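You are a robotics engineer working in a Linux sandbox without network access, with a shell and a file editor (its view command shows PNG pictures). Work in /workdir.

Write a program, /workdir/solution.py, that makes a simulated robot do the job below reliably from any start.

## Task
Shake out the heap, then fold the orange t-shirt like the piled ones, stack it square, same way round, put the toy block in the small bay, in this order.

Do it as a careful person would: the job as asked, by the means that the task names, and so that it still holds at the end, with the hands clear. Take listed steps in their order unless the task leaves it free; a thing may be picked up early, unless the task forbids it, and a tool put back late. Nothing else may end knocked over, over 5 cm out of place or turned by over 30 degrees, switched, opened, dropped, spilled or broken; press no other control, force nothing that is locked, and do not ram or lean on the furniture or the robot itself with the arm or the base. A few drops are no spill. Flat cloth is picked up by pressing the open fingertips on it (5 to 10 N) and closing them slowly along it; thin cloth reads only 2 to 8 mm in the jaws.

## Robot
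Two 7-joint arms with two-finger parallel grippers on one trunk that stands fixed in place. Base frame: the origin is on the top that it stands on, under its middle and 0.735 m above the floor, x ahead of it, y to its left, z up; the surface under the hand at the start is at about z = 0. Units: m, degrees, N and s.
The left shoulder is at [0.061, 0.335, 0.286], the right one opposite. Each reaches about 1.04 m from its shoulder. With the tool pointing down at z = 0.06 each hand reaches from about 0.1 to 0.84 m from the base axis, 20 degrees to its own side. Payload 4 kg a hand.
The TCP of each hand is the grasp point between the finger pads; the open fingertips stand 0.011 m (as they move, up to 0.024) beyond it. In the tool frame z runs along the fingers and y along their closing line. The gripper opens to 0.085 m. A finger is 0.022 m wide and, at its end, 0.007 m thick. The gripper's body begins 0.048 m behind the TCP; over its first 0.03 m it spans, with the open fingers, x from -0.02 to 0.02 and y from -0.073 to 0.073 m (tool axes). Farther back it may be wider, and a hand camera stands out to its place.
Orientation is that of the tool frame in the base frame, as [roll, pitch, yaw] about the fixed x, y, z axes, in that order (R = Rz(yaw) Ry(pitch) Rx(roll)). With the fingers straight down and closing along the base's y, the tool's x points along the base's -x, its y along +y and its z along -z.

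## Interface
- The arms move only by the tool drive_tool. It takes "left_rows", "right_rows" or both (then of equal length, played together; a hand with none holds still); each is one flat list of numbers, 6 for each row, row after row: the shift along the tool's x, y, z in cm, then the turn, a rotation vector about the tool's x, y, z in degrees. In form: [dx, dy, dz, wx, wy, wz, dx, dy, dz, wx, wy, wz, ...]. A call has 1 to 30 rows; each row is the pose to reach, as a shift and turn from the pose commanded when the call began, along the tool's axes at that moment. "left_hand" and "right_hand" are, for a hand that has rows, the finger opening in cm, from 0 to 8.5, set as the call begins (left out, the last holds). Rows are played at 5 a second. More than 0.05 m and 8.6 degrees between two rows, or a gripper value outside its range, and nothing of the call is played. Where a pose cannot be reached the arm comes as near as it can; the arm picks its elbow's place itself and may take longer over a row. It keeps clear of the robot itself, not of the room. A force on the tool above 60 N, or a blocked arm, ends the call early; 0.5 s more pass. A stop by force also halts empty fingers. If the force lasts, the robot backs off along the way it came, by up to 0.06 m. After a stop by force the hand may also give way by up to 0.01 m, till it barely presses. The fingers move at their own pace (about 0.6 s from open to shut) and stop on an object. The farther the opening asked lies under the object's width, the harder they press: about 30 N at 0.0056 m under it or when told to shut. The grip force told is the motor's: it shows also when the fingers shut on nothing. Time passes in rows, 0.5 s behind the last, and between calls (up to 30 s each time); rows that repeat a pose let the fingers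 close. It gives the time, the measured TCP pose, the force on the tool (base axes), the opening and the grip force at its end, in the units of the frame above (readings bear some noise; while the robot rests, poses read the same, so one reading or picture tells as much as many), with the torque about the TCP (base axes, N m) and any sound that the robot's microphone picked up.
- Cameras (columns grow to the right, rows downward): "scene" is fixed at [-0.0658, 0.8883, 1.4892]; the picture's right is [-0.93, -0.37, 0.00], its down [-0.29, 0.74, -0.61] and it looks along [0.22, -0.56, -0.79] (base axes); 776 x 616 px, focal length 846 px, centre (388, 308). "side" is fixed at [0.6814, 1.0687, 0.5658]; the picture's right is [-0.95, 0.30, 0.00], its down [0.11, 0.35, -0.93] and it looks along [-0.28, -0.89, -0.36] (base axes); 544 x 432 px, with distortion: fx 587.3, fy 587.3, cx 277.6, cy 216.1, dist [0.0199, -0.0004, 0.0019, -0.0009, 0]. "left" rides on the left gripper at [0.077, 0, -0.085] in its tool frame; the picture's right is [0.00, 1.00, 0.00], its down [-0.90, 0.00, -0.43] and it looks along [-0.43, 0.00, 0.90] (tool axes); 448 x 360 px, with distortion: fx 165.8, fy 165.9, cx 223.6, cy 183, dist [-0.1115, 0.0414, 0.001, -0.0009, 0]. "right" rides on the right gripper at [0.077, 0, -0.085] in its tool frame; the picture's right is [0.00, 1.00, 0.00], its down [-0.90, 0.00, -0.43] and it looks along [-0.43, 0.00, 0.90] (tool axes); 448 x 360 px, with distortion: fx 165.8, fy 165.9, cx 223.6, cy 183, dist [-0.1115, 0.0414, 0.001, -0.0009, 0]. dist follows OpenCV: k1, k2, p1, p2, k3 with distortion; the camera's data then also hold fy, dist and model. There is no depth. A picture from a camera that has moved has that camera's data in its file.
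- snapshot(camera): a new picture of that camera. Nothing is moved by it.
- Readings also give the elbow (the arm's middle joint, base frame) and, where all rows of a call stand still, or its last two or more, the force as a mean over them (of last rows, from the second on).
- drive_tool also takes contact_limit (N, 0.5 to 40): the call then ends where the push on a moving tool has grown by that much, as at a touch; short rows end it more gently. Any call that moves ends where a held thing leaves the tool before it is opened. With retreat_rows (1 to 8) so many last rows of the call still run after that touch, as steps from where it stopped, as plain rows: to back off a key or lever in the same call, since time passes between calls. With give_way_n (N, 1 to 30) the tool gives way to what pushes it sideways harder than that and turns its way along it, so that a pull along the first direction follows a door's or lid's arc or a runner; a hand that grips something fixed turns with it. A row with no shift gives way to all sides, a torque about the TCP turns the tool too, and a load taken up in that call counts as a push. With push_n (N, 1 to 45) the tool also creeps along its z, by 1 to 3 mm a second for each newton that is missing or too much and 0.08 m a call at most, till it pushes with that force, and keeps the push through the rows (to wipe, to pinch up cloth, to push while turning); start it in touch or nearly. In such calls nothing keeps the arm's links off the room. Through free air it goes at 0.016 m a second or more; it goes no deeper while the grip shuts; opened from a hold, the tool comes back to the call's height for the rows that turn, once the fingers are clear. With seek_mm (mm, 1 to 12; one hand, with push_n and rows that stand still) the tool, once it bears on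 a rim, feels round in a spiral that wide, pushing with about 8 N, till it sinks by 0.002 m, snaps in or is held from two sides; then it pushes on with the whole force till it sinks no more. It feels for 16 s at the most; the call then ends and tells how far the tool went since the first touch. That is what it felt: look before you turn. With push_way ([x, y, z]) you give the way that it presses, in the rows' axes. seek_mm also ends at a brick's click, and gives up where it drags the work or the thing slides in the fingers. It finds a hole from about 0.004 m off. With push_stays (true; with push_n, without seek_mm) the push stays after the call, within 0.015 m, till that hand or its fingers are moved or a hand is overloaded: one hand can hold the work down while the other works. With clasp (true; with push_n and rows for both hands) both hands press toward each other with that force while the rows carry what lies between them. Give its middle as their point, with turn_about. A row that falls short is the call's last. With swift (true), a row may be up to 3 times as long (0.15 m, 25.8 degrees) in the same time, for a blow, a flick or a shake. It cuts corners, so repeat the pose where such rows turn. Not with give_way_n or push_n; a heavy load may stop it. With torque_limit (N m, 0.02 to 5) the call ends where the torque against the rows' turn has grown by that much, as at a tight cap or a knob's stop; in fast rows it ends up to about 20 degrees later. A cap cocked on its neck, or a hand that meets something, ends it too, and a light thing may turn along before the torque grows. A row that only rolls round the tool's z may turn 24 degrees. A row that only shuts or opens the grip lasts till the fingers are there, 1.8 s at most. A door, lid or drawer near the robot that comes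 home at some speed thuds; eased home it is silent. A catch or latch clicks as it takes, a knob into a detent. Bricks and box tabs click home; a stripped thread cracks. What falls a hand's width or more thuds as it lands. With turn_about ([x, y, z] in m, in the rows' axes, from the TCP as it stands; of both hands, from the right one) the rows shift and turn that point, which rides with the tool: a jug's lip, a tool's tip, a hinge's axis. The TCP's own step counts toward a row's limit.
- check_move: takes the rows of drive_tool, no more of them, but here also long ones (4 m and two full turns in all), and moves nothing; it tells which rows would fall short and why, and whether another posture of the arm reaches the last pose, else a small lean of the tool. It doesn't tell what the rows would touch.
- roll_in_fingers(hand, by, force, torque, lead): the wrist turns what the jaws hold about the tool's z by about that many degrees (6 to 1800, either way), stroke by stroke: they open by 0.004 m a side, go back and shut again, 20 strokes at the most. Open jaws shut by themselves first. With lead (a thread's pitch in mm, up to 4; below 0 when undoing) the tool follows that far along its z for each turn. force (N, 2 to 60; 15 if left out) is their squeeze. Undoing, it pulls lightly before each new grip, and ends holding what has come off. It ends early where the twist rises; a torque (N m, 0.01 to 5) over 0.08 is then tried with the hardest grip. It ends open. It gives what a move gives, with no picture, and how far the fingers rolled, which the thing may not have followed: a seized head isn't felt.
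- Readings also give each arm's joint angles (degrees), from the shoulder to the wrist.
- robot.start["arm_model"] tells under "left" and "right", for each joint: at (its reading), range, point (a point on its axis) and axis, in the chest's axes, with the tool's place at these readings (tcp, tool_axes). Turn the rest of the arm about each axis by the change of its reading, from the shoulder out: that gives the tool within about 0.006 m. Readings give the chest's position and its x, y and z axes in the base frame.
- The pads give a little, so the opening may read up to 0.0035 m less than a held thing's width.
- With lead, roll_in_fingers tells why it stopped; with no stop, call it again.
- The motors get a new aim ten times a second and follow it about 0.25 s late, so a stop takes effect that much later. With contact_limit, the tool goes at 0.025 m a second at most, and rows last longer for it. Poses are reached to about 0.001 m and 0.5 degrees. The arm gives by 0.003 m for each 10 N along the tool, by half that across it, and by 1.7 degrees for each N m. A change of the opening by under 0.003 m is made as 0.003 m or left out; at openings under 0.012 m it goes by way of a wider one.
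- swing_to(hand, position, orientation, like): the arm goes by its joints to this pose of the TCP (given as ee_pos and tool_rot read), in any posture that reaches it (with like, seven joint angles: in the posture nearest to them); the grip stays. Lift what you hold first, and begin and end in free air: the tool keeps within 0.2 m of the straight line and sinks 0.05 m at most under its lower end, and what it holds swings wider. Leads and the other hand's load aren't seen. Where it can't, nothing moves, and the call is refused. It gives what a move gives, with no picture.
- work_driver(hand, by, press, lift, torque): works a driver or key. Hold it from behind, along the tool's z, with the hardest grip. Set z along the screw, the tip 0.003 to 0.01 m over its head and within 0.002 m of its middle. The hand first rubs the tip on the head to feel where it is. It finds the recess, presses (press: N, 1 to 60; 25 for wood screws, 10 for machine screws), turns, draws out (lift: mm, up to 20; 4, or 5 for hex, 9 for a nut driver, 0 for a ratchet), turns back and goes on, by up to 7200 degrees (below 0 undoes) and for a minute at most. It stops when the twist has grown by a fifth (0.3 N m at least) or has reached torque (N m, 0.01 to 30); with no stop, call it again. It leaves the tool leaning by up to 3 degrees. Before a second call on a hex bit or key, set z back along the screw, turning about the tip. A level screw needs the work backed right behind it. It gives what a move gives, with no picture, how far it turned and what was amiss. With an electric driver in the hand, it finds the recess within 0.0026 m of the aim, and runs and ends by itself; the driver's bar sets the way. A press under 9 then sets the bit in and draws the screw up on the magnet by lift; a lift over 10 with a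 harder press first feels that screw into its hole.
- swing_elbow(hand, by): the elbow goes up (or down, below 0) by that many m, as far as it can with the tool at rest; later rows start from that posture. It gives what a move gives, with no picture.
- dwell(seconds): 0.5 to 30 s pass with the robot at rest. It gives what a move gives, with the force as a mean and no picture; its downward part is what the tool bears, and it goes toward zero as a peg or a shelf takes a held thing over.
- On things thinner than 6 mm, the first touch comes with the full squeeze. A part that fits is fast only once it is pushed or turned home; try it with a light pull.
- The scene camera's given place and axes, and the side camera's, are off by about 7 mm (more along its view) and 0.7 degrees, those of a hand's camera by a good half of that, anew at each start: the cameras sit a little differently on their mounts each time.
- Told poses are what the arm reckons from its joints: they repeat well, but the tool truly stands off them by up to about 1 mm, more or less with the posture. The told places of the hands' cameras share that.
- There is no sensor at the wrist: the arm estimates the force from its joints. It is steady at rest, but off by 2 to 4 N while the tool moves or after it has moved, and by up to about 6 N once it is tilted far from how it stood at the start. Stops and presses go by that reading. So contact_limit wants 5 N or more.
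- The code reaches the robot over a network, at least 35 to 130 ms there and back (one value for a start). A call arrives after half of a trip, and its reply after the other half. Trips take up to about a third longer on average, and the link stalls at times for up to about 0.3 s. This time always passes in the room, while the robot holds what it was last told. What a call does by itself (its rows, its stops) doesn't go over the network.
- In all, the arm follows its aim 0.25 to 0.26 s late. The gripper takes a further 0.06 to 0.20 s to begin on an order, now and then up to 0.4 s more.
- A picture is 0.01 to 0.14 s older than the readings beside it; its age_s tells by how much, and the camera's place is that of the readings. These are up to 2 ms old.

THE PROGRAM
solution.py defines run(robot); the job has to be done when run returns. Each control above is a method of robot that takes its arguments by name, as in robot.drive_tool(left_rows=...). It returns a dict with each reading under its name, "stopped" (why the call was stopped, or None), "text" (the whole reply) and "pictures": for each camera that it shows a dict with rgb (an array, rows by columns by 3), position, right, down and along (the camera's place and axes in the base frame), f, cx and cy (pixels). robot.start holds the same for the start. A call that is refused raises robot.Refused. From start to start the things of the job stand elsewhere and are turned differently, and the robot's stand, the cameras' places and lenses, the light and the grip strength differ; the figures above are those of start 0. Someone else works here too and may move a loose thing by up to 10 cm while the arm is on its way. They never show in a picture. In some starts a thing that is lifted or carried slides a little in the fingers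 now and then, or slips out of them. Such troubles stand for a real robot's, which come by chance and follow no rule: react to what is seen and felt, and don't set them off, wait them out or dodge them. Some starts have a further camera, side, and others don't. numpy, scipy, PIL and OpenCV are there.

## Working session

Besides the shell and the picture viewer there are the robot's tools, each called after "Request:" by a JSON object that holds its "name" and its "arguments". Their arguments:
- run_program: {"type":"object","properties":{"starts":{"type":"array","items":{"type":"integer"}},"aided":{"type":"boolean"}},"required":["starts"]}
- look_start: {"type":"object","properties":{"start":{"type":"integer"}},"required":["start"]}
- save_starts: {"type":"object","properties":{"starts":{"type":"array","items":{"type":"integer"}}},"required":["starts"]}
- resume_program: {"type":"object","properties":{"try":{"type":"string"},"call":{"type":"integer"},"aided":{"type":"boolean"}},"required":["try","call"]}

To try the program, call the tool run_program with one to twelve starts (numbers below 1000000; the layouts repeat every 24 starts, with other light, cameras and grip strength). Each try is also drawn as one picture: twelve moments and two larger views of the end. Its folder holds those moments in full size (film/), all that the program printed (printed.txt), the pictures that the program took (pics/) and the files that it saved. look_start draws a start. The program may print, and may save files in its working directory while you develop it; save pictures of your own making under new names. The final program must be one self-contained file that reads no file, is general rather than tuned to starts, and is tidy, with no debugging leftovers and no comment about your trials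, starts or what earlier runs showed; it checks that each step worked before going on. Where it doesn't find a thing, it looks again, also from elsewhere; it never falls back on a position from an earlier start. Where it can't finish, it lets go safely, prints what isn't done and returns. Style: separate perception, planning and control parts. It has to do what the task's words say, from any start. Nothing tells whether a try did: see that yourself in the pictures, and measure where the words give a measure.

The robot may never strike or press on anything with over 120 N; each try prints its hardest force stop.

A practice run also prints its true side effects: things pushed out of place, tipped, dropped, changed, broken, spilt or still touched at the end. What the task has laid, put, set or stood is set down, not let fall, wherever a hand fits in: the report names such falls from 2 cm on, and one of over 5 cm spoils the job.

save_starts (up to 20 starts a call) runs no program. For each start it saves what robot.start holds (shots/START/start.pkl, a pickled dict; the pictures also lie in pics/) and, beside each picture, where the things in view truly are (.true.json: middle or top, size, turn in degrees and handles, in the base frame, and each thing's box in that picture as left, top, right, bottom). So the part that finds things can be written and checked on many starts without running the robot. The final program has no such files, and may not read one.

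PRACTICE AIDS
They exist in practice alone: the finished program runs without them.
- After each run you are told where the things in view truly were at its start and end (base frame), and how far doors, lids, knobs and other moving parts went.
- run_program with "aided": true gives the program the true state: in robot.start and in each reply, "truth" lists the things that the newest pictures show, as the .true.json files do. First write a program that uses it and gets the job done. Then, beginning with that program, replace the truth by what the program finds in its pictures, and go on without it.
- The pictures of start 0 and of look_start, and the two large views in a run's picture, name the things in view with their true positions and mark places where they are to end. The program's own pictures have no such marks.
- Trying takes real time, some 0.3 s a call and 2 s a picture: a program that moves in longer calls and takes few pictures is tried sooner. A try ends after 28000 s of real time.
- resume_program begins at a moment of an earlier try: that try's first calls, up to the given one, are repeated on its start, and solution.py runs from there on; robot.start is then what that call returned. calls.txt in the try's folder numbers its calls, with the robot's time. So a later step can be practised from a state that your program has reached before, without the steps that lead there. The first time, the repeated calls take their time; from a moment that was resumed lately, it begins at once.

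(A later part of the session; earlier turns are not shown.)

Request:
{"name": "run_program", "arguments": {"starts": [2023,2063,2074,2096,2131,2158,2160,2187,2213,2244,2270,2297], "aided": true}}

```text
start 2023: the program ran to its end; ended at 294 s after 168 calls; force stops 0; side effects: none; picture: runs/019_start2023/film.png
truly, at the start (base frame, m): orange t-shirt middle [0.48, 0.159, 0.032], its own corners (two of the hem, then the upper outer ends) [[0.435, 0.093, 0.001], [0.473, 0.155, 0.001], [0.588, 0.137, 0.001], [0.386, 0.163, 0.001]], the middle of its top edge [0.55, 0.211, 0.005], 21% lying open; toy block middle [0.02, 0.149, 0.02], turned -25.0 degrees; small bay top [0.453, -0.422, 0.005], turned -41.0 degrees; packet of rubber bands middle [0.615, 0.275, 0.03], turned -45.0 degrees; packet of paper clips middle [0.532, 0.352, 0.021], turned -42.0 degrees; packet of labels middle [0.452, 0.426, 0.025], turned -48.0 degrees; packet of price tags middle [0.689, 0.189, 0.025], turned -48.0 degrees; folded teal t-shirt middle [0.563, -0.292, 0.036], turned -40.0 degrees; folded blue t-shirt middle [0.576, -0.285, 0.015], turned -43.0 degrees; memory tray middle [0.545, -0.318, 0.009], turned -41.0 degrees; packet of drawing pins middle [0.771, 0.113, 0.021], turned -42.0 degrees
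truly, at the end (base frame, m): orange t-shirt middle [0.562, -0.301, 0.06], its own corners (two of the hem, then the upper outer ends) [[0.571, -0.215, 0.058], [0.68, -0.29, 0.052], [0.633, -0.324, 0.055], [0.612, -0.27, 0.064]], the middle of its top edge [0.625, -0.21, 0.048], 30% lying open; toy block middle [0.459, -0.416, 0.025], turned -131.0 degrees; small bay top [0.453, -0.422, 0.005], turned -41.0 degrees; folded teal t-shirt middle [0.563, -0.292, 0.036], turned -40.0 degrees; memory tray middle [0.545, -0.318, 0.009], turned -41.0 degrees; folded blue t-shirt middle [0.576, -0.285, 0.015], turned -43.0 degrees
The shirt is folded and stacked, and the block is in the small bay.

start 2063: the program ran to its end; ended at 279 s after 130 calls; force stops 0; side effects: none; picture: runs/019_start2063/film.png
truly, at the start (base frame, m): orange t-shirt middle [0.597, 0.271, 0.032], its own corners (two of the hem, then the upper outer ends) [[0.518, 0.274, 0.001], [0.59, 0.275, 0.001], [0.637, 0.168, 0.001], [0.549, 0.353, 0.001]], the middle of its top edge [0.678, 0.241, 0.005], 21% lying open; toy block middle [0.302, 0.579, 0.02], turned -81.0 degrees; small bay top [0.173, -0.102, 0.005], turned -98.0 degrees; folded teal t-shirt middle [0.342, -0.122, 0.036], turned -97.0 degrees; folded blue t-shirt middle [0.351, -0.137, 0.015], turned -99.0 degrees; memory tray middle [0.311, -0.121, 0.009], turned -98.0 degrees; blue towel middle [0.677, -0.117, 0.01], its own corners [[0.546, -0.301, 0.001], [0.767, -0.34, 0.001], [0.752, 0.111, 0.001], [0.578, 0.073, 0.001]], 59% lying open
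truly, at the end (base frame, m): orange t-shirt middle [0.341, -0.118, 0.061], its own corners (two of the hem, then the upper outer ends) [[0.406, -0.092, 0.055], [0.42, -0.164, 0.056], [0.401, -0.068, 0.056], [0.392, -0.111, 0.069]], the middle of its top edge [0.446, -0.149, 0.048], 28% lying open; toy block middle [0.174, -0.104, 0.025], turned 172.0 degrees; small bay top [0.173, -0.102, 0.005], turned -98.0 degrees; folded teal t-shirt middle [0.342, -0.122, 0.036], turned -97.0 degrees; memory tray middle [0.311, -0.121, 0.009], turned -98.0 degrees; folded blue t-shirt middle [0.351, -0.137, 0.015], turned -99.0 degrees
The shirt is folded and stacked, and the block is in the small bay.

start 2074: the program ran to its end; ended at 263 s after 127 calls; force stops 0; side effects: none; picture: runs/019_start2074/film.png
truly, at the start (base frame, m): orange t-shirt middle [0.681, 0.275, 0.032], its own corners (two of the hem, then the upper outer ends) [[0.603, 0.288, 0.001], [0.675, 0.28, 0.001], [0.708, 0.169, 0.001], [0.644, 0.362, 0.001]], the middle of its top edge [0.758, 0.235, 0.005], 21% lying open; toy block middle [0.363, 0.556, 0.02], turned -99.0 degrees; small bay top [0.21, -0.212, 0.005], turned -89.0 degrees; folded teal t-shirt middle [0.38, -0.205, 0.036], turned -87.0 degrees; folded blue t-shirt middle [0.391, -0.211, 0.015], turned -90.0 degrees; memory tray middle [0.349, -0.209, 0.009], turned -89.0 degrees
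truly, at the end (base frame, m): orange t-shirt middle [0.373, -0.206, 0.059], its own corners (two of the hem, then the upper outer ends) [[0.452, -0.156, 0.054], [0.451, -0.234, 0.061], [0.429, -0.256, 0.055], [0.41, -0.257, 0.07]], the middle of its top edge [0.488, -0.208, 0.056], 28% lying open; toy block middle [0.215, -0.217, 0.025], turned -178.0 degrees; small bay top [0.21, -0.212, 0.005], turned -89.0 degrees; folded teal t-shirt middle [0.38, -0.205, 0.036], turned -87.0 degrees; memory tray middle [0.349, -0.209, 0.009], turned -89.0 degrees; folded blue t-shirt middle [0.391, -0.211, 0.015], turned -90.0 degrees
The shirt is folded and stacked, and the block is in the small bay.

start 2096: the program ran to its end; ended at 298 s after 143 calls; force stops 0; side effects: none; picture: runs/019_start2096/film.png
truly, at the start (base frame, m): orange t-shirt middle [0.581, 0.02, 0.032], its own corners (two of the hem, then the upper outer ends) [[0.507, -0.01, 0.001], [0.573, 0.021, 0.001], [0.659, -0.058, 0.001], [0.504, 0.075, 0.001]], the middle of its top edge [0.668, 0.025, 0.005], 21% lying open; toy block middle [0.314, 0.282, 0.02], turned -72.0 degrees; small bay top [0.189, -0.429, 0.005], turned -81.0 degrees; folded teal t-shirt middle [0.357, -0.4, 0.036], turned -80.0 degrees; folded blue t-shirt middle [0.371, -0.4, 0.015], turned -83.0 degrees; memory tray middle [0.327, -0.408, 0.009], turned -81.0 degrees
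truly, at the end (base frame, m): orange t-shirt middle [0.362, -0.394, 0.058], its own corners (two of the hem, then the upper outer ends) [[0.437, -0.322, 0.054], [0.465, -0.487, 0.03], [0.468, -0.424, 0.052], [0.418, -0.387, 0.061]], the middle of its top edge [0.455, -0.347, 0.049], 30% lying open; toy block middle [0.193, -0.43, 0.025], turned 100.0 degrees; small bay top [0.189, -0.429, 0.005], turned -81.0 degrees; folded teal t-shirt middle [0.357, -0.4, 0.036], turned -80.0 degrees; memory tray middle [0.327, -0.408, 0.009], turned -81.0 degrees; folded blue t-shirt middle [0.37, -0.4, 0.015], turned -83.0 degrees; brown shipping box back bottom flap middle [-0.039, -0.441, -0.123], turned to 0.0 degrees (shut 90.0, open 0.0); brown shipping box front bottom flap middle [-0.039, -0.271, -0.133], turned to 0.0 degrees (shut 90.0, open 0.0); brown shipping box left bottom flap middle [-0.035, -0.236, -0.126], turned to 0.0 degrees (shut 90.0, open 0.0)
truly, parts that move: brown shipping box left bottom flap turns from 90 (shut) to 0 (open) degrees: 0 at the start, 0 to 0 on the way, 0 at the end; brown shipping box front bottom flap turns from 90 (shut) to 0 (open) degrees: 0 at the start, 0 to 0 on the way, 0 at the end; brown shipping box back bottom flap turns from 90 (shut) to 0 (open) degrees: 0 at the start, 0 to 0 on the way, 0 at the end
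The shirt is folded and stacked, and the block is in the small bay.

start 2131: the program ran to its end; ended at 294 s after 141 calls; force stops 0; side effects: none; picture: runs/019_start2131/film.png
truly, at the start (base frame, m): orange t-shirt middle [0.62, 0.02, 0.032], its own corners (two of the hem, then the upper outer ends) [[0.541, 0.017, 0.001], [0.613, 0.024, 0.001], [0.668, -0.079, 0.001], [0.566, 0.098, 0.001]], the middle of its top edge [0.704, -0.004, 0.005], 21% lying open; toy block middle [0.312, 0.286, 0.02], turned -95.0 degrees; small bay top [0.191, -0.437, 0.005], turned -85.0 degrees; folded teal t-shirt middle [0.36, -0.419, 0.036], turned -84.0 degrees; folded blue t-shirt middle [0.374, -0.422, 0.015], turned -86.0 degrees; memory tray middle [0.329, -0.425, 0.009], turned -85.0 degrees; blue towel middle [0.677, -0.417, 0.01], its own corners [[0.546, -0.601, 0.001], [0.767, -0.64, 0.001], [0.752, -0.189, 0.001], [0.578, -0.227, 0.001]], 59% lying open
truly, at the end (base frame, m): orange t-shirt middle [0.361, -0.431, 0.06], its own corners (two of the hem, then the upper outer ends) [[0.418, -0.408, 0.054], [0.454, -0.516, 0.041], [0.392, -0.477, 0.054], [0.415, -0.459, 0.073]], the middle of its top edge [0.476, -0.424, 0.048], 28% lying open; toy block middle [0.19, -0.443, 0.025], turned 95.0 degrees; small bay top [0.191, -0.437, 0.005], turned -85.0 degrees; folded teal t-shirt middle [0.36, -0.419, 0.036], turned -84.0 degrees; memory tray middle [0.329, -0.425, 0.009], turned -85.0 degrees; folded blue t-shirt middle [0.374, -0.422, 0.015], turned -86.0 degrees
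The shirt is folded and stacked, and the block is in the small bay.

start 2158: the program ran to its end; ended at 346 s after 164 calls; force stops 0; side effects: none; picture: runs/019_start2158/film.png
truly, at the start (base frame, m): orange t-shirt middle [0.68, -0.056, 0.032], its own corners (two of the hem, then the upper outer ends) [[0.601, -0.06, 0.001], [0.673, -0.052, 0.001], [0.729, -0.154, 0.001], [0.625, 0.021, 0.001]], the middle of its top edge [0.764, -0.078, 0.005], 20% lying open; toy block middle [0.38, 0.27, 0.02], turned -108.0 degrees; small bay top [0.245, -0.483, 0.005], turned -80.0 degrees; folded teal t-shirt middle [0.412, -0.45, 0.036], turned -79.0 degrees; folded blue t-shirt middle [0.426, -0.449, 0.015], turned -81.0 degrees; memory tray middle [0.382, -0.459, 0.009], turned -80.0 degrees; blue towel middle [0.727, -0.417, 0.01], its own corners [[0.596, -0.601, 0.001], [0.817, -0.64, 0.001], [0.802, -0.189, 0.001], [0.628, -0.227, 0.001]], 59% lying open
truly, at the end (base frame, m): orange t-shirt middle [0.411, -0.448, 0.059], its own corners (two of the hem, then the upper outer ends) [[0.47, -0.383, 0.063], [0.517, -0.52, 0.047], [0.513, -0.449, 0.048], [0.46, -0.473, 0.065]], the middle of its top edge [0.503, -0.408, 0.05], 30% lying open; toy block middle [0.249, -0.489, 0.025], turned 10.0 degrees; small bay top [0.245, -0.483, 0.005], turned -80.0 degrees; folded teal t-shirt middle [0.412, -0.45, 0.036], turned -79.0 degrees; memory tray middle [0.382, -0.459, 0.009], turned -80.0 degrees; folded blue t-shirt middle [0.426, -0.449, 0.015], turned -81.0 degrees
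The shirt is folded and stacked, and the block is in the small bay.

start 2160: the program ran to its end; ended at 315 s after 144 calls; force stops 0; side effects: none; picture: runs/019_start2160/film.png
truly, at the start (base frame, m): orange t-shirt middle [0.646, -0.04, 0.032], its own corners (two of the hem, then the upper outer ends) [[0.567, -0.034, 0.001], [0.64, -0.036, 0.001], [0.682, -0.145, 0.001], [0.602, 0.043, 0.001]], the middle of its top edge [0.726, -0.074, 0.005], 21% lying open; toy block middle [0.347, 0.271, 0.02], turned -72.0 degrees; small bay top [0.247, -0.442, 0.005], turned -83.0 degrees; folded teal t-shirt middle [0.415, -0.418, 0.036], turned -82.0 degrees; folded blue t-shirt middle [0.429, -0.42, 0.015], turned -85.0 degrees; memory tray middle [0.385, -0.425, 0.009], turned -83.0 degrees; blue towel middle [0.727, -0.417, 0.01], its own corners [[0.596, -0.601, 0.001], [0.817, -0.64, 0.001], [0.802, -0.189, 0.001], [0.628, -0.227, 0.001]], 59% lying open
truly, at the end (base frame, m): orange t-shirt middle [0.412, -0.426, 0.061], its own corners (two of the hem, then the upper outer ends) [[0.493, -0.358, 0.063], [0.5, -0.475, 0.051], [0.429, -0.372, 0.056], [0.427, -0.469, 0.066]], the middle of its top edge [0.514, -0.429, 0.057], 28% lying open; toy block middle [0.253, -0.446, 0.025], turned 97.0 degrees; small bay top [0.247, -0.442, 0.005], turned -83.0 degrees; folded teal t-shirt middle [0.415, -0.418, 0.036], turned -82.0 degrees; memory tray middle [0.385, -0.425, 0.009], turned -83.0 degrees; folded blue t-shirt middle [0.429, -0.42, 0.015], turned -85.0 degrees
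The shirt is folded and stacked, and the block is in the small bay.

start 2187: the program ran to its end; ended at 302 s after 144 calls; force stops 0; side effects: none; picture: runs/019_start2187/film.png
truly, at the start (base frame, m): orange t-shirt middle [0.709, 0.169, 0.032], its own corners (two of the hem, then the upper outer ends) [[0.632, 0.151, 0.001], [0.702, 0.171, 0.001], [0.774, 0.08, 0.001], [0.643, 0.235, 0.001]], the middle of its top edge [0.796, 0.16, 0.005], 20% lying open; toy block middle [0.388, 0.463, 0.02], turned -97.0 degrees; small bay top [0.234, -0.313, 0.005], turned -68.0 degrees; folded teal t-shirt middle [0.39, -0.246, 0.036], turned -67.0 degrees; folded blue t-shirt middle [0.403, -0.25, 0.015], turned -69.0 degrees; memory tray middle [0.363, -0.261, 0.009], turned -68.0 degrees
truly, at the end (base frame, m): orange t-shirt middle [0.383, -0.247, 0.058], its own corners (two of the hem, then the upper outer ends) [[0.438, -0.18, 0.056], [0.481, -0.244, 0.056], [0.406, -0.198, 0.055], [0.438, -0.228, 0.063]], the middle of its top edge [0.496, -0.225, 0.048], 30% lying open; toy block middle [0.237, -0.314, 0.025], turned -158.0 degrees; small bay top [0.234, -0.313, 0.005], turned -68.0 degrees; folded teal t-shirt middle [0.39, -0.246, 0.036], turned -66.0 degrees; memory tray middle [0.363, -0.261, 0.009], turned -68.0 degrees; folded blue t-shirt middle [0.403, -0.25, 0.015], turned -69.0 degrees
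The shirt is folded and stacked, and the block is in the small bay.

start 2213: the program ran to its end; ended at 272 s after 134 calls; force stops 0; side effects: none; picture: runs/019_start2213/film.png
truly, at the start (base frame, m): orange t-shirt middle [0.716, 0.005, 0.032], its own corners (two of the hem, then the upper outer ends) [[0.637, 0.004, 0.001], [0.71, 0.009, 0.001], [0.762, -0.095, 0.001], [0.664, 0.084, 0.001]], the middle of its top edge [0.799, -0.021, 0.005], 21% lying open; toy block middle [0.37, 0.342, 0.02], turned -108.0 degrees; small bay top [0.261, -0.289, 0.005], turned -111.0 degrees; folded teal t-shirt middle [0.421, -0.347, 0.036], turned -110.0 degrees; folded blue t-shirt middle [0.427, -0.356, 0.015], turned -113.0 degrees; memory tray middle [0.39, -0.339, 0.009], turned -111.0 degrees
truly, at the end (base frame, m): orange t-shirt middle [0.419, -0.346, 0.058], its own corners (two of the hem, then the upper outer ends) [[0.519, -0.341, 0.055], [0.475, -0.457, 0.053], [0.482, -0.406, 0.052], [0.43, -0.358, 0.056]], the middle of its top edge [0.53, -0.351, 0.053], 32% lying open; toy block middle [0.263, -0.292, 0.025], turned 160.0 degrees; small bay top [0.261, -0.289, 0.005], turned -111.0 degrees; folded teal t-shirt middle [0.421, -0.347, 0.036], turned -110.0 degrees; memory tray middle [0.39, -0.339, 0.009], turned -111.0 degrees; folded blue t-shirt middle [0.427, -0.356, 0.015], turned -113.0 degrees
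The shirt is folded and stacked, and the block is in the small bay.

start 2244: the program ran to its end; ended at 367 s after 170 calls; force stops 0; side effects: none; picture: runs/019_start2244/film.png
truly, at the start (base frame, m): orange t-shirt middle [0.687, 0.152, 0.032], its own corners (two of the hem, then the upper outer ends) [[0.608, 0.145, 0.001], [0.68, 0.156, 0.001], [0.74, 0.056, 0.001], [0.629, 0.227, 0.001]], the middle of its top edge [0.771, 0.133, 0.005], 20% lying open; toy block middle [0.383, 0.411, 0.02], turned -107.0 degrees; small bay top [0.218, -0.324, 0.005], turned -104.0 degrees; folded teal t-shirt middle [0.384, -0.362, 0.036], turned -103.0 degrees; folded blue t-shirt middle [0.392, -0.374, 0.015], turned -105.0 degrees; memory tray middle [0.353, -0.357, 0.009], turned -104.0 degrees
truly, at the end (base frame, m): orange t-shirt middle [0.387, -0.359, 0.062], its own corners (two of the hem, then the upper outer ends) [[0.456, -0.358, 0.055], [0.452, -0.407, 0.063], [0.35, -0.371, 0.057], [0.402, -0.388, 0.07]], the middle of its top edge [0.489, -0.411, 0.046], 27% lying open; toy block middle [0.225, -0.327, 0.025], turned 166.0 degrees; small bay top [0.218, -0.324, 0.005], turned -104.0 degrees; folded teal t-shirt middle [0.384, -0.362, 0.036], turned -103.0 degrees; memory tray middle [0.353, -0.358, 0.009], turned -104.0 degrees; folded blue t-shirt middle [0.392, -0.374, 0.015], turned -105.0 degrees
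The shirt is folded and stacked, and the block is in the small bay.

start 2270: the program ran to its end; ended at 390 s after 207 calls; force stops 0; side effects: none; picture: runs/019_start2270/film.png
truly, at the start (base frame, m): orange t-shirt middle [0.651, 0.115, 0.032], its own corners (two of the hem, then the upper outer ends) [[0.577, 0.087, 0.001], [0.644, 0.116, 0.001], [0.728, 0.035, 0.001], [0.576, 0.172, 0.001]], the middle of its top edge [0.738, 0.118, 0.005], 21% lying open; toy block middle [0.313, 0.389, 0.02], turned -116.0 degrees; small bay top [0.208, -0.293, 0.005], turned -103.0 degrees; folded teal t-shirt middle [0.375, -0.329, 0.036], turned -102.0 degrees; folded blue t-shirt middle [0.382, -0.342, 0.015], turned -105.0 degrees; memory tray middle [0.344, -0.325, 0.009], turned -103.0 degrees; blue towel middle [0.677, -0.317, 0.01], its own corners [[0.546, -0.501, 0.001], [0.767, -0.54, 0.001], [0.752, -0.089, 0.001], [0.578, -0.127, 0.001]], 59% lying open
truly, at the end (base frame, m): orange t-shirt middle [0.366, -0.335, 0.061], its own corners (two of the hem, then the upper outer ends) [[0.45, -0.32, 0.06], [0.424, -0.39, 0.061], [0.42, -0.288, 0.061], [0.375, -0.373, 0.074]], the middle of its top edge [0.453, -0.382, 0.05], 26% lying open; toy block middle [0.206, -0.291, 0.025], turned -103.0 degrees; small bay top [0.208, -0.293, 0.005], turned -103.0 degrees; folded teal t-shirt middle [0.375, -0.329, 0.036], turned -102.0 degrees; memory tray middle [0.344, -0.325, 0.009], turned -103.0 degrees; folded blue t-shirt middle [0.382, -0.342, 0.015], turned -105.0 degrees
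The shirt is folded and stacked, and the block is in the small bay.

start 2297: the program ran to its end; ended at 305 s after 147 calls; force stops 1, the hardest at 60 N; side effects: none; picture: runs/019_start2297/film.png
truly, at the start (base frame, m): orange t-shirt middle [0.63, 0.015, 0.032], its own corners (two of the hem, then the upper outer ends) [[0.556, -0.015, 0.001], [0.622, 0.016, 0.001], [0.709, -0.062, 0.001], [0.553, 0.07, 0.001]], the middle of its top edge [0.716, 0.021, 0.005], 21% lying open; toy block middle [0.336, 0.238, 0.02], turned -86.0 degrees; small bay top [0.175, -0.555, 0.005], turned -93.0 degrees; folded teal t-shirt middle [0.345, -0.562, 0.036], turned -92.0 degrees; folded blue t-shirt middle [0.355, -0.573, 0.015], turned -95.0 degrees; packet of labels middle [0.821, 0.131, 0.025], turned -93.0 degrees; blue towel middle [0.677, -0.467, 0.01], its own corners [[0.546, -0.651, 0.001], [0.767, -0.69, 0.001], [0.752, -0.239, 0.001], [0.578, -0.277, 0.001]], 59% lying open; memory tray middle [0.314, -0.564, 0.009], turned -93.0 degrees; packet of paper clips middle [0.825, 0.023, 0.021], turned -87.0 degrees; packet of rubber bands middle [0.829, -0.091, 0.03], turned -90.0 degrees
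truly, at the end (base frame, m): orange t-shirt middle [0.344, -0.57, 0.06], its own corners (two of the hem, then the upper outer ends) [[0.431, -0.539, 0.058], [0.433, -0.606, 0.057], [0.418, -0.551, 0.063], [0.349, -0.613, 0.07]], the middle of its top edge [0.444, -0.578, 0.051], 26% lying open; toy block middle [0.177, -0.556, 0.025], turned 176.0 degrees; small bay top [0.175, -0.555, 0.005], turned -93.0 degrees; folded teal t-shirt middle [0.345, -0.562, 0.036], turned -92.0 degrees; memory tray middle [0.314, -0.564, 0.009], turned -93.0 degrees; folded blue t-shirt middle [0.355, -0.573, 0.015], turned -95.0 degrees
truly, parts that move: brown shipping box left bottom flap turns from 90 (shut) to 0 (open) degrees: 0 at the start, 0 to 0 on the way, 0 at the end; brown shipping box front bottom flap turns from 90 (shut) to 0 (open) degrees: 0 at the start, 0 to 0 on the way, 0 at the end
The shirt is folded and stacked, and the block is in the small bay.
```

```bash
cd /workdir && python -m tools.fin 019 2>&1 | cut -c1-300; grep -H -E "SETBACK|CRASH|REFUSED|MOVED|BALK" runs/019_*/log.txt | cut -c1-220; python -m tools.flare 019
```

```text
2023 T 215x207 all [226 215] w [192 198 206 207 213 214] off [ 0 -1] -1.8 | box 92,95 -105,94 -111,-88 86,-112 neck [103   5] top 82 open 0.30
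2063 T 214x193 all [235 205] w [188 190 192 193 197 190] off [2 4] -0.3 | box -105,89 -101,-83 113,-98 79,89 neck [107 -14] top 87 open 0.28
2074 T 221x183 all [227 194] w [184 176 184 186 190 174] off [3 7] -1.2 | box 101,77 -104,93 -106,-76 91,-89 neck [108  -9] top 85 open 0.28
2096 T 211x213 all [232 243] w [170 192 208 220 236 228] off [7 3] 2.2 | box 78,111 -111,89 -83,-78 93,-123 neck [106  35] top 89 open 0.30
2131 T 225x182 all [234 194] w [160 171 181 187 193 192] off [  5 -12] -0.6 | box 90,80 -100,76 -103,-81 102,-108 neck [115 -17] top 84 open 0.28
2158 T 215x200 all [235 223] w [172 186 195 208 215 212] off [3 3] 0.7 | box 68,109 -108,92 -101,-64 104,-112 neck [97 24] top 84 open 0.30
2160 T 199x208 all [220 212] w [207 204 203 209 210 208] off [ 7 -3] -1.0 | box 84,102 -88,97 -101,-95 100,-99 neck [ 97 -25] top 89 open 0.28
2187 T 216x207 all [222 213] w [190 203 207 209 212 205] off [1 0] -1.8 | box 76,105 -103,93 -103,-92 93,-103 neck [106 -22] top 89 open 0.30
2213 T 217x211 all [231 225] w [199 200 206 216 219 211] off [4 3] 1.0 | box -102,104 -89,-96 93,-112 75,116 neck [104  34] top 82 open 0.32
2244 T 208x184 all [232 192] w [192 187 185 183 182 165] off [14  5] -5.0 | box -75,109 -101,-74 115,-90 99,69 neck [113 -24] top 92 open 0.27
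2270 T 203x188 all [222 197] w [184 188 188 191 190 179] off [-4 -6] -4.9 | box -89,93 -103,-84 94,-106 75,84 neck [ 87 -36] top 97 open 0.26
2297 T 199x183 all [211 198] w [184 183 192 191 179 180] off [ 7 -7] -2.1 | box -89,89 -96,-85 93,-104 86,83 neck [ 99 -13] top 88 open 0.26
runs/019_start2023/log.txt:SETBACK fold_side the arms have no clear way
runs/019_start2023/log.txt:      off [0. 0. 0.] [0. 0. 0.] BALK 1 7
runs/019_start2023/log.txt:  MOVED toy block [0.02, 0.149, 0.02] [0.018, 0.145, 0.02] -32.0 0
runs/019_start2023/log.txt:   REFUSED swing_to {'hand': 'left', 'position': [-0.14056651898914535, 0.427267881716493, 0.28392070347216447], 'like': [-148.94703655385933, 5.068942273811217, 0.0, 109.44320651508647, 4.6377
runs/019_start2023/log.txt:   REFUSED swing_to {'hand': 'left', 'position': [-0.14056651898914535, 0.427267881716493, 0.28392070347216447], 'like': [-148.94703655385933, 5.068942273811217, 0.0, 109.44320651508647, 4.6377
runs/019_start2023/log.txt:   REFUSED swing_to {'hand': 'left', 'position': [-0.14056651898914535, 0.427267881716493, 0.28392070347216447], 'like': [-148.94703655385933, 5.068942273811217, 0.0, 109.44320651508647, 4.6377
runs/019_start2023/log.txt:  MOVED toy block [0.018, 0.145, 0.02] [0.459, -0.416, 0.025] -131.0 0
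runs/019_start2063/log.txt:      off [0. 0. 0.] [0. 0. 0.] BALK 2 9
runs/019_start2063/log.txt:SETBACK fold_side stopped in row 1 (left hand): the arm was blocked (arm near the other arm); the commanded pose is now the measured one
runs/019_start2063/log.txt:      off [0. 0. 0.] [0. 0. 0.] BALK 2 3
runs/019_start2063/log.txt:   REFUSED swing_to {'hand': 'right', 'position': [0.4653, 0.4195, 0.1101], 'like': [55.50680390064961, 64.12908288483176, 0.0, 50.54064792673691, -35.967056238370844, 31.16080588676123, 12.554
runs/019_start2063/log.txt:   REFUSED swing_to {'hand': 'right', 'position': [0.4659, 0.4197000000000001, 0.14511460721207087], 'like': [55.43094831013584, 61.74215896956407, 0.0, 49.229333146390246, -33.070546806433676,
runs/019_start2063/log.txt:  MOVED toy block [0.302, 0.579, 0.02] [0.174, -0.104, 0.025] 172.0 0
runs/019_start2074/log.txt:  MOVED toy block [0.363, 0.556, 0.02] [0.215, -0.217, 0.025] -178.0 0
runs/019_start2096/log.txt:  MOVED toy block [0.314, 0.282, 0.02] [0.193, -0.43, 0.025] 100.0 0
runs/019_start2131/log.txt:  MOVED toy block [0.312, 0.286, 0.02] [0.19, -0.443, 0.025] 95.0 0
runs/019_start2158/log.txt:   REFUSED swing_to {'hand': 'left', 'position': [0.3598055241756593, 0.061768136680776485, 0.1708611246338666], 'like': [30.81170905342496, 11.891590098927153, 0.0, 133.6472518746682, -62.4063
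runs/019_start2158/log.txt:      off [0. 0. 0.] [0. 0. 0.] BALK 1 7
runs/019_start2158/log.txt:      off [0. 0. 0.] [0. 0. 0.] BALK 1 6
runs/019_start2158/log.txt:      off [0. 0. 0.] [0. 0. 0.] BALK 1 5
runs/019_start2158/log.txt:      off [0. 0. 0.] [0. 0. 0.] BALK 1 4
runs/019_start2158/log.txt:      off [0. 0. 0.] [0. 0. 0.] BALK 1 3
runs/019_start2158/log.txt:      off [0. 0. 0.] [0. 0. 0.] BALK 1 3
runs/019_start2158/log.txt:      off [0. 0. 0.] [0. 0. 0.] BALK 1 3
runs/019_start2158/log.txt:      off [0. 0. 0.] [0. 0. 0.] BALK 1 3
runs/019_start2158/log.txt:SETBACK fold_in_half an arm cannot follow its path
runs/019_start2158/log.txt:  MOVED toy block [0.38, 0.27, 0.02] [0.249, -0.489, 0.025] 10.0 0
runs/019_start2160/log.txt:      off [0. 0. 0.] [0. 0. 0.] BALK 1 7
runs/019_start2160/log.txt:      off [0. 0. 0.] [0. 0. 0.] BALK 1 6
runs/019_start2160/log.txt:      off [0. 0. 0.] [0. 0. 0.] BALK 1 5
runs/019_start2160/log.txt:      off [0. 0. 0.] [0. 0. 0.] BALK 1 5
runs/019_start2160/log.txt:      off [0. 0. 0.] [0. 0. 0.] BALK 1 5
runs/019_start2160/log.txt:      off [0. 0. 0.] [0. 0. 0.] BALK 1 5
runs/019_start2160/log.txt:      off [0. 0. 0.] [0. 0. 0.] BALK 1 5
runs/019_start2160/log.txt:      off [0. 0. 0.] [0. 0. 0.] BALK 1 5
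runs/019_start2160/log.txt:SETBACK fold_in_half an arm cannot follow its path
runs/019_start2160/log.txt:  MOVED toy block [0.347, 0.271, 0.02] [0.253, -0.446, 0.025] 97.0 0
runs/019_start2187/log.txt:  MOVED toy block [0.388, 0.463, 0.02] [0.237, -0.314, 0.025] -158.0 0
runs/019_start2213/log.txt:  MOVED toy block [0.37, 0.342, 0.02] [0.263, -0.292, 0.025] 160.0 0
runs/019_start2244/log.txt:  MOVED toy block [0.383, 0.411, 0.02] [0.225, -0.327, 0.025] 166.0 0
runs/019_start2270/log.txt:      off [0. 0. 0.] [0. 0. 0.] BALK 3 7
runs/019_start2270/log.txt:      off [0. 0. 0.] [0. 0. 0.] BALK 1 4
runs/019_start2270/log.txt:      off [0. 0. 0.] [0. 0. 0.] BALK 1 3
runs/019_start2270/log.txt:      off [0. 0. 0.] [0. 0. 0.] BALK 1 3
runs/019_start2270/log.txt:      off [0. 0. 0.] [0. 0. 0.] BALK 1 3
runs/019_start2270/log.txt:      off [0. 0. 0.] [0. 0. 0.] BALK 1 2
runs/019_start2270/log.txt:      off [0. 0. 0.] [0. 0. 0.] BALK 1 2
runs/019_start2270/log.txt:      off [0. 0. 0.] [0. 0. 0.] BALK 1 2
runs/019_start2270/log.txt:SETBACK fold_in_half an arm cannot follow its path
runs/019_start2270/log.txt:  MOVED toy block [0.313, 0.389, 0.02] [0.206, -0.291, 0.025] -103.0 0
runs/019_start2297/log.txt:SETBACK fold_side stopped in row 1 (left hand): the force on the tool passed its limit at 60 N (the readings are from after the stop); the commanded pose is now the measured one
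runs/019_start2297/log.txt:  MOVED toy block [0.336, 0.238, 0.02] [0.177, -0.556, 0.025] 176.0 0
2023 strip 418 [161 169 177 178 178 171] | table 209 [182 181 182 180 174 158] | pile 226 [192 198 206 207 213 214] turn 3 t 15 swings 1
2063 strip 404 [145 174 178 176 160 150] | table 197 [183 182 179 169 161 139] | pile 235 [188 190 192 193 197 190] turn -56 t 16 swings 0
2074 strip 412 [144 150 157 159 164 147] | table 209 [176 170 167 167 166 135] | pile 227 [184 176 184 186 190 174] turn -47 t 14 swings 0
2096 strip 413 [142 151 159 165 171 167] | table 203 [166 166 170 174 177 163] | pile 229 [161 173 187 189 199 199] turn -39 t 16 swings 1
2131 strip 405 [132 165 149 150 145 144] | table 204 [158 158 156 147 149 132] | pile 234 [160 171 181 187 193 192] turn -31 t 17 swings 2
2158 strip 412 [112 166 136 157 149 153] | table 202 [165 184 186 171 169 158] | pile 225 [166 173 186 187 185 185] turn -36 t 16 swings 1
2160 strip 403 [118 157 178 195 183 166] | table 194 [200 208 203 197 191 189] | pile 220 [207 204 203 209 210 208] turn -26 t 18 swings 1
2187 strip 407 [133 173 182 185 178 163] | table 203 [189 190 186 180 170 162] | pile 231 [187 192 197 204 206 190] turn -31 t 17 swings 1
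2213 strip 412 [151 184 194 196 192 166] | table 201 [199 201 194 189 176 156] | pile 231 [199 200 206 216 219 211] turn -55 t 20 swings 2
2244 strip 405 [127 161 185 184 173 159] | table 202 [193 193 193 189 173 163] | pile 232 [192 187 185 183 182 165] turn 5 t 16 swings 1
2270 strip 408 [133 154 169 172 170 157] | table 200 [171 174 174 174 168 160] | pile 222 [184 188 188 191 190 179] turn -53 t 15 swings 0
2297 strip 404 [130 160 173 167 161 154] | table 190 [177 179 182 183 181 159] | pile 211 [184 183 192 191 179 180] turn -41 t 19 swings 1
```

View /workdir/out/a.png

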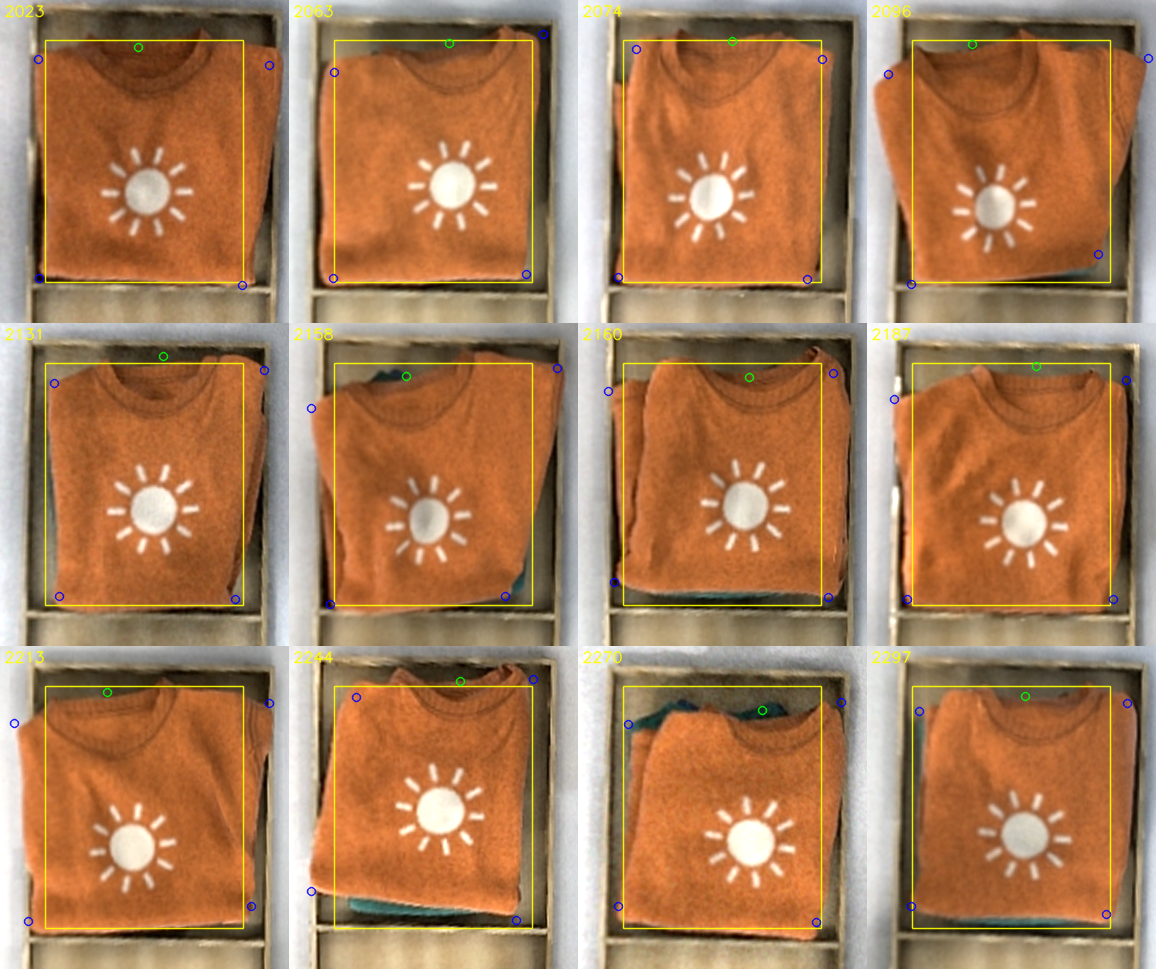

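```bash
cd /workdir && for s in 2297 2063; do echo "== $s"; n=$(grep -n SETBACK runs/019_start$s/log.txt | head -1 | cut -d: -f1); sed -n "$((n-16)),$((n+1))p" runs/019_start$s/log.txt | cut -c1-420; grep -E "^side strain" -A3 runs/019_start$s/log.txt | head -12 | cut -c1-330; done
```

```text
== 2297
      r [0.3448, -0.0549, 0.2533] [2.5, 1.2, -0.5] w 0.0348 0.1 [ 22  16 -23  99   2  65 -63]
   #58 drive_tool 7 {'left_hand': 3.5, 'right_hand': 3.5} t 131.6 real 3 None
      l [0.3863, 0.1435, 0.1505] [-2.0, 0.3, 0.0] w 0.0352 0.0 [ 25  21  -3 114  -2  45 -84]
      r [0.2034, 0.0098, 0.15] [1.4, -0.9, 1.4] w 0.0348 0.0 [ 42  23 -31 115  14  45 -62]
      off [ 0.3  0.3 -0.3] [-0.3 -0.2 -0.4]
   #59 swing_to 0 {'hand': 'right', 'position': [0.20371495732681674, 0.009991216069084879, 0.15043258675163684], 'like': [66.25329494161018, 20.17514606539254, 0.0, 114.55571167264277, -2.1952590518669814, 44.394269083350295, -46.38554237952229], 'orientation': [-178.30622777546435, 0.5401059720257533, 18.31876107736298]} t 133.7 real 2 None
      l [0.3861, 0.1434, 0.1506] [-2.1, 0.3, -0.1] w 0.0352 0.1 [ 25  21  -3 114  -2  45 -85]
      r [0.2042, 0.0097, 0.1498] [2.3, 1.0, -0.8] w 0.0348 0.2 [ 65  20  -1 115  -2  44 -46]
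   #60 drive_tool 7 {'left_hand': 3.5, 'right_hand': 3.5} t 135.6 real 7 None
      l [0.3972, 0.1617, 0.0247] [-2.3, -0.6, 6.5] w 0.0356 0.8 [ 24  37  -4 120   5  23 -70]
      r [0.1233, 0.0469, 0.025] [-1.2, -0.7, 8.1] w 0.0352 1.5 [ 78  37  -4 119   6  24 -47]
      off [ 0.9 -0.9  2.7] [0.2 0.1 3. ]
   #61 drive_tool 1 {'left_hand': 0, 'right_hand': 0} t 136.7 real 10 stopped in row 1 (left hand): the force on the tool passed its limit at 60 N (the readings are from after the stop); the commanded pose is now the measured one
      l [0.3999, 0.1615, 0.0265] [-2.4, 0.7, 2.7] w 0.0024 44.8 [ 24  37  -3 120   5  24 -70]
      r [0.124, 0.0471, 0.0262] [0.9, 0.2, 1.6] w 0.0024 44.1 [ 78  37  -3 118   6  25 -48]
      ! ['stops so far: 1, the hardest at 60 N', 'stopped in row 1 (left hand): the force on the tool passed its limit at 60 N (the readings are from after the stop); the commanded pose is now the measured one']
SETBACK fold_side stopped in row 1 (left hand): the force on the tool passed its limit at 60 N (the readings are from after the stop); the commanded pose is now the measured one
   #62 drive_tool 1 {'left_hand': 3.0, 'right_hand': 3.0} t 137.8 real 10 None
side strain 0.0
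     l 111:-3,-10 96:-2,-8 82:-2,-6 67:-1,-4 53:-1,-2 38:0,0 38:0,0 38:0,0 38:0,0 38:0,0* 38:4,-3 38:0,0 38:-4,3 38:-7,7 38:-11,10 38:-15,14 38:-15,14 38:-15,14 38:-15,14 38:-15,14
     r -38:-4,5 -23:-3,4 -7:-2,3 7:-2,2 23:-1,1 38:0,0 38:0,0 38:0,0 38:0,0 38:0,0* 38:4,-3 38:0,0 38:-4,3 38:-7,7 38:-11,10 38:-15,14 38:-15,14 38:-15,14 38:-15,14 38:-15,14
   #56 drive_tool 7 {'left_hand': 3.5, 'right_hand': 3.5} t 126.6 real 3 None
--
side strain 0.0
     l 113:-15,-21 98:-12,-17 83:-9,-13 68:-6,-8 53:-3,-4 38:0,0 38:0,0 38:0,0 38:0,0 38:0,0* 38:4,-3 38:0,0 38:-4,3 38:-7,7 38:-11,10 38:-14,14 38:-14,14 38:-14,14 38:-14,14 38:-14,14
     r -36:-4,5 -21:-3,4 -6:-3,3 8:-2,2 23:-1,1 38:0,0 38:0,0 38:0,0 38:0,0 38:0,0* 38:4,-3 38:0,0 38:-4,3 38:-7,7 38:-11,10 38:-14,14 38:-14,14 38:-14,14 38:-14,14 38:-14,14
   #68 drive_tool 7 {'left_hand': 3.5, 'right_hand': 3.5} t 147.3 real 4 None
--
side strain 0.1
     l 92:2,-6 78:1,-5 65:1,-3 52:0,-2 38:6,-8 38:0,0 38:0,0 38:0,0 38:0,0* 38:-3,4 38:0,0 38:3,-4 38:5,-8 38:8,-13 38:11,-17 38:11,-17 38:11,-17 38:11,-17 38:11,-17
== 2063
   #56 drive_tool 10 {} t 129.1 real 78 None
      l [0.2947, 0.2168, 0.1109] [-0.2, 0.9, -0.3] w 0.0017 36.4 [ 38  20  12 128  -1  42 -94]
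      r [0.4671, 0.4218, 0.0613] [-0.3, -0.6, -0.1] w 0.0025 36.6 [ 38  77 -38  47 -10  28  13]
      off [-0.5 -0.1 -0. ] [0.8 0.6 0.6]
   #57 swing_to 0 {'hand': 'right', 'position': [0.46634047791990557, 0.42121877605187485, 0.06071640264856356], 'like': [50.44946578058267, 72.32489008368528, 0.0, 47.04666978370079, -61.50577691916041, 38.407513820703045, 35.312433226919865], 'orientation': [-136.3610258207844, -27.38150583464224, 31.645684931123117]} t 133.2 real 66 None
      l [0.2947, 0.2169, 0.1109] [-0.1, 1.0, -0.2] w 0.0017 36.3 [ 38  20  12 128  -1  42 -94]
      r [0.4663, 0.4208, 0.0599] [-0.2, -1.4, -0.5] w 0.0025 36.9 [ 50  72  -1  48 -61  38  36]
   #58 drive_tool 9 {} t 136.6 real 50 None
      l [0.3011, 0.2109, 0.1057] [-0.7, 0.4, -0.6] w 0.0017 37.3 [ 39  22  11 126  -1  42 -94]
      r [0.4658, 0.4196, 0.0584] [0.1, -2.0, 0.4] w 0.0025 37.0 [ 47  70 -22  52  -5  23  -2]
      ! ['left hand out of reach, approached as far as the arm can: row 2 (row 2: the arm would meet the other arm; short by 0.008 m and 1.0 degrees)']
      off [0. 0. 0.] [0. 0. 0.] BALK 2 9
   #59 drive_tool 7 {} t 137.3 real 12 stopped in row 1 (left hand): the arm was blocked (arm near the other arm); the commanded pose is now the measured one
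      l [0.3011, 0.211, 0.1058] [-0.7, 0.4, -0.6] w 0.0017 37.1 [ 39  22  11 126  -1  42 -94]
      r [0.4659, 0.4197, 0.0588] [0.1, -2.0, 0.5] w 0.0025 37.0 [ 47  70 -22  52  -5  23  -2]
      ! ['left hand out of reach, approached as far as the arm can: row 1 (row 1: the arm would meet the other arm; short by 0.009 m and 1.0 degrees)', 'right hand out of reach, approached as far as the arm can: row 1 (row 1: the arm would meet the other arm; short by 0.0 m and 4.0 degrees)', 'stops so far: 1', 'stopped in row 1 (left hand): the arm was blocked (arm near the other arm); the commanded pose is now the 
SETBACK fold_side stopped in row 1 (left hand): the arm was blocked (arm near the other arm); the commanded pose is now the measured one
   #60 drive_tool 1 {} t 138.1 real 16 None
side strain 0.3
     l 119:-16,-9 106:-15,-6 93:-13,-13 80:-15,-19 67:-21,-24 67:-15,-37 67:-15,-37 67:-15,-37 67:-15,-37* 67:-26,-24 67:-26,-11 67:-16,-2 67:-7,7 67:-10,11 67:-14,15 67:-14,15 67:-14,15 67:-14,15 67:-14,15
     r -29:13,24 -11:8,21 6:11,29 24:12,30 42:8,35 42:23,35 42:29,27 42:29,27 42:29,27* 42:12,31 42:2,42 42:-2,46 42:-5,50 42:33,24 42:22,20 42:22,20 42:22,20 42:22,20 42:22,20
   #51 drive_tool 7 {'left_hand': 3.5, 'right_hand': 3.5} t 117.4 real 3 None
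--
side strain 0.2
     l 114:-13,-10 96:-10,-7 78:-6,-5 60:-3,-2 42:7,-7 42:7,-7 42:0,0 42:0,0 42:0,0* 42:4,-3 42:7,-7 42:3,-4 42:6,-8 42:9,-12 42:13,-16 42:13,-16 42:13,-16 42:13,-16 42:13,-16
     r -34:2,10 -21:1,8 -8:1,5 4:0,3 17:0,0 17:0,0 17:0,0 17:0,0 17:0,0* 17:-3,4 17:0,0 17:3,-4 17:6,-8 17:-3,-5 17:0,-9 17:0,-9 17:0,-9 17:-3,0 17:-3,0
   #69 drive_tool 10 {'left_hand': 3.5, 'right_hand': 3.5} t 154.8 real 4 None
```

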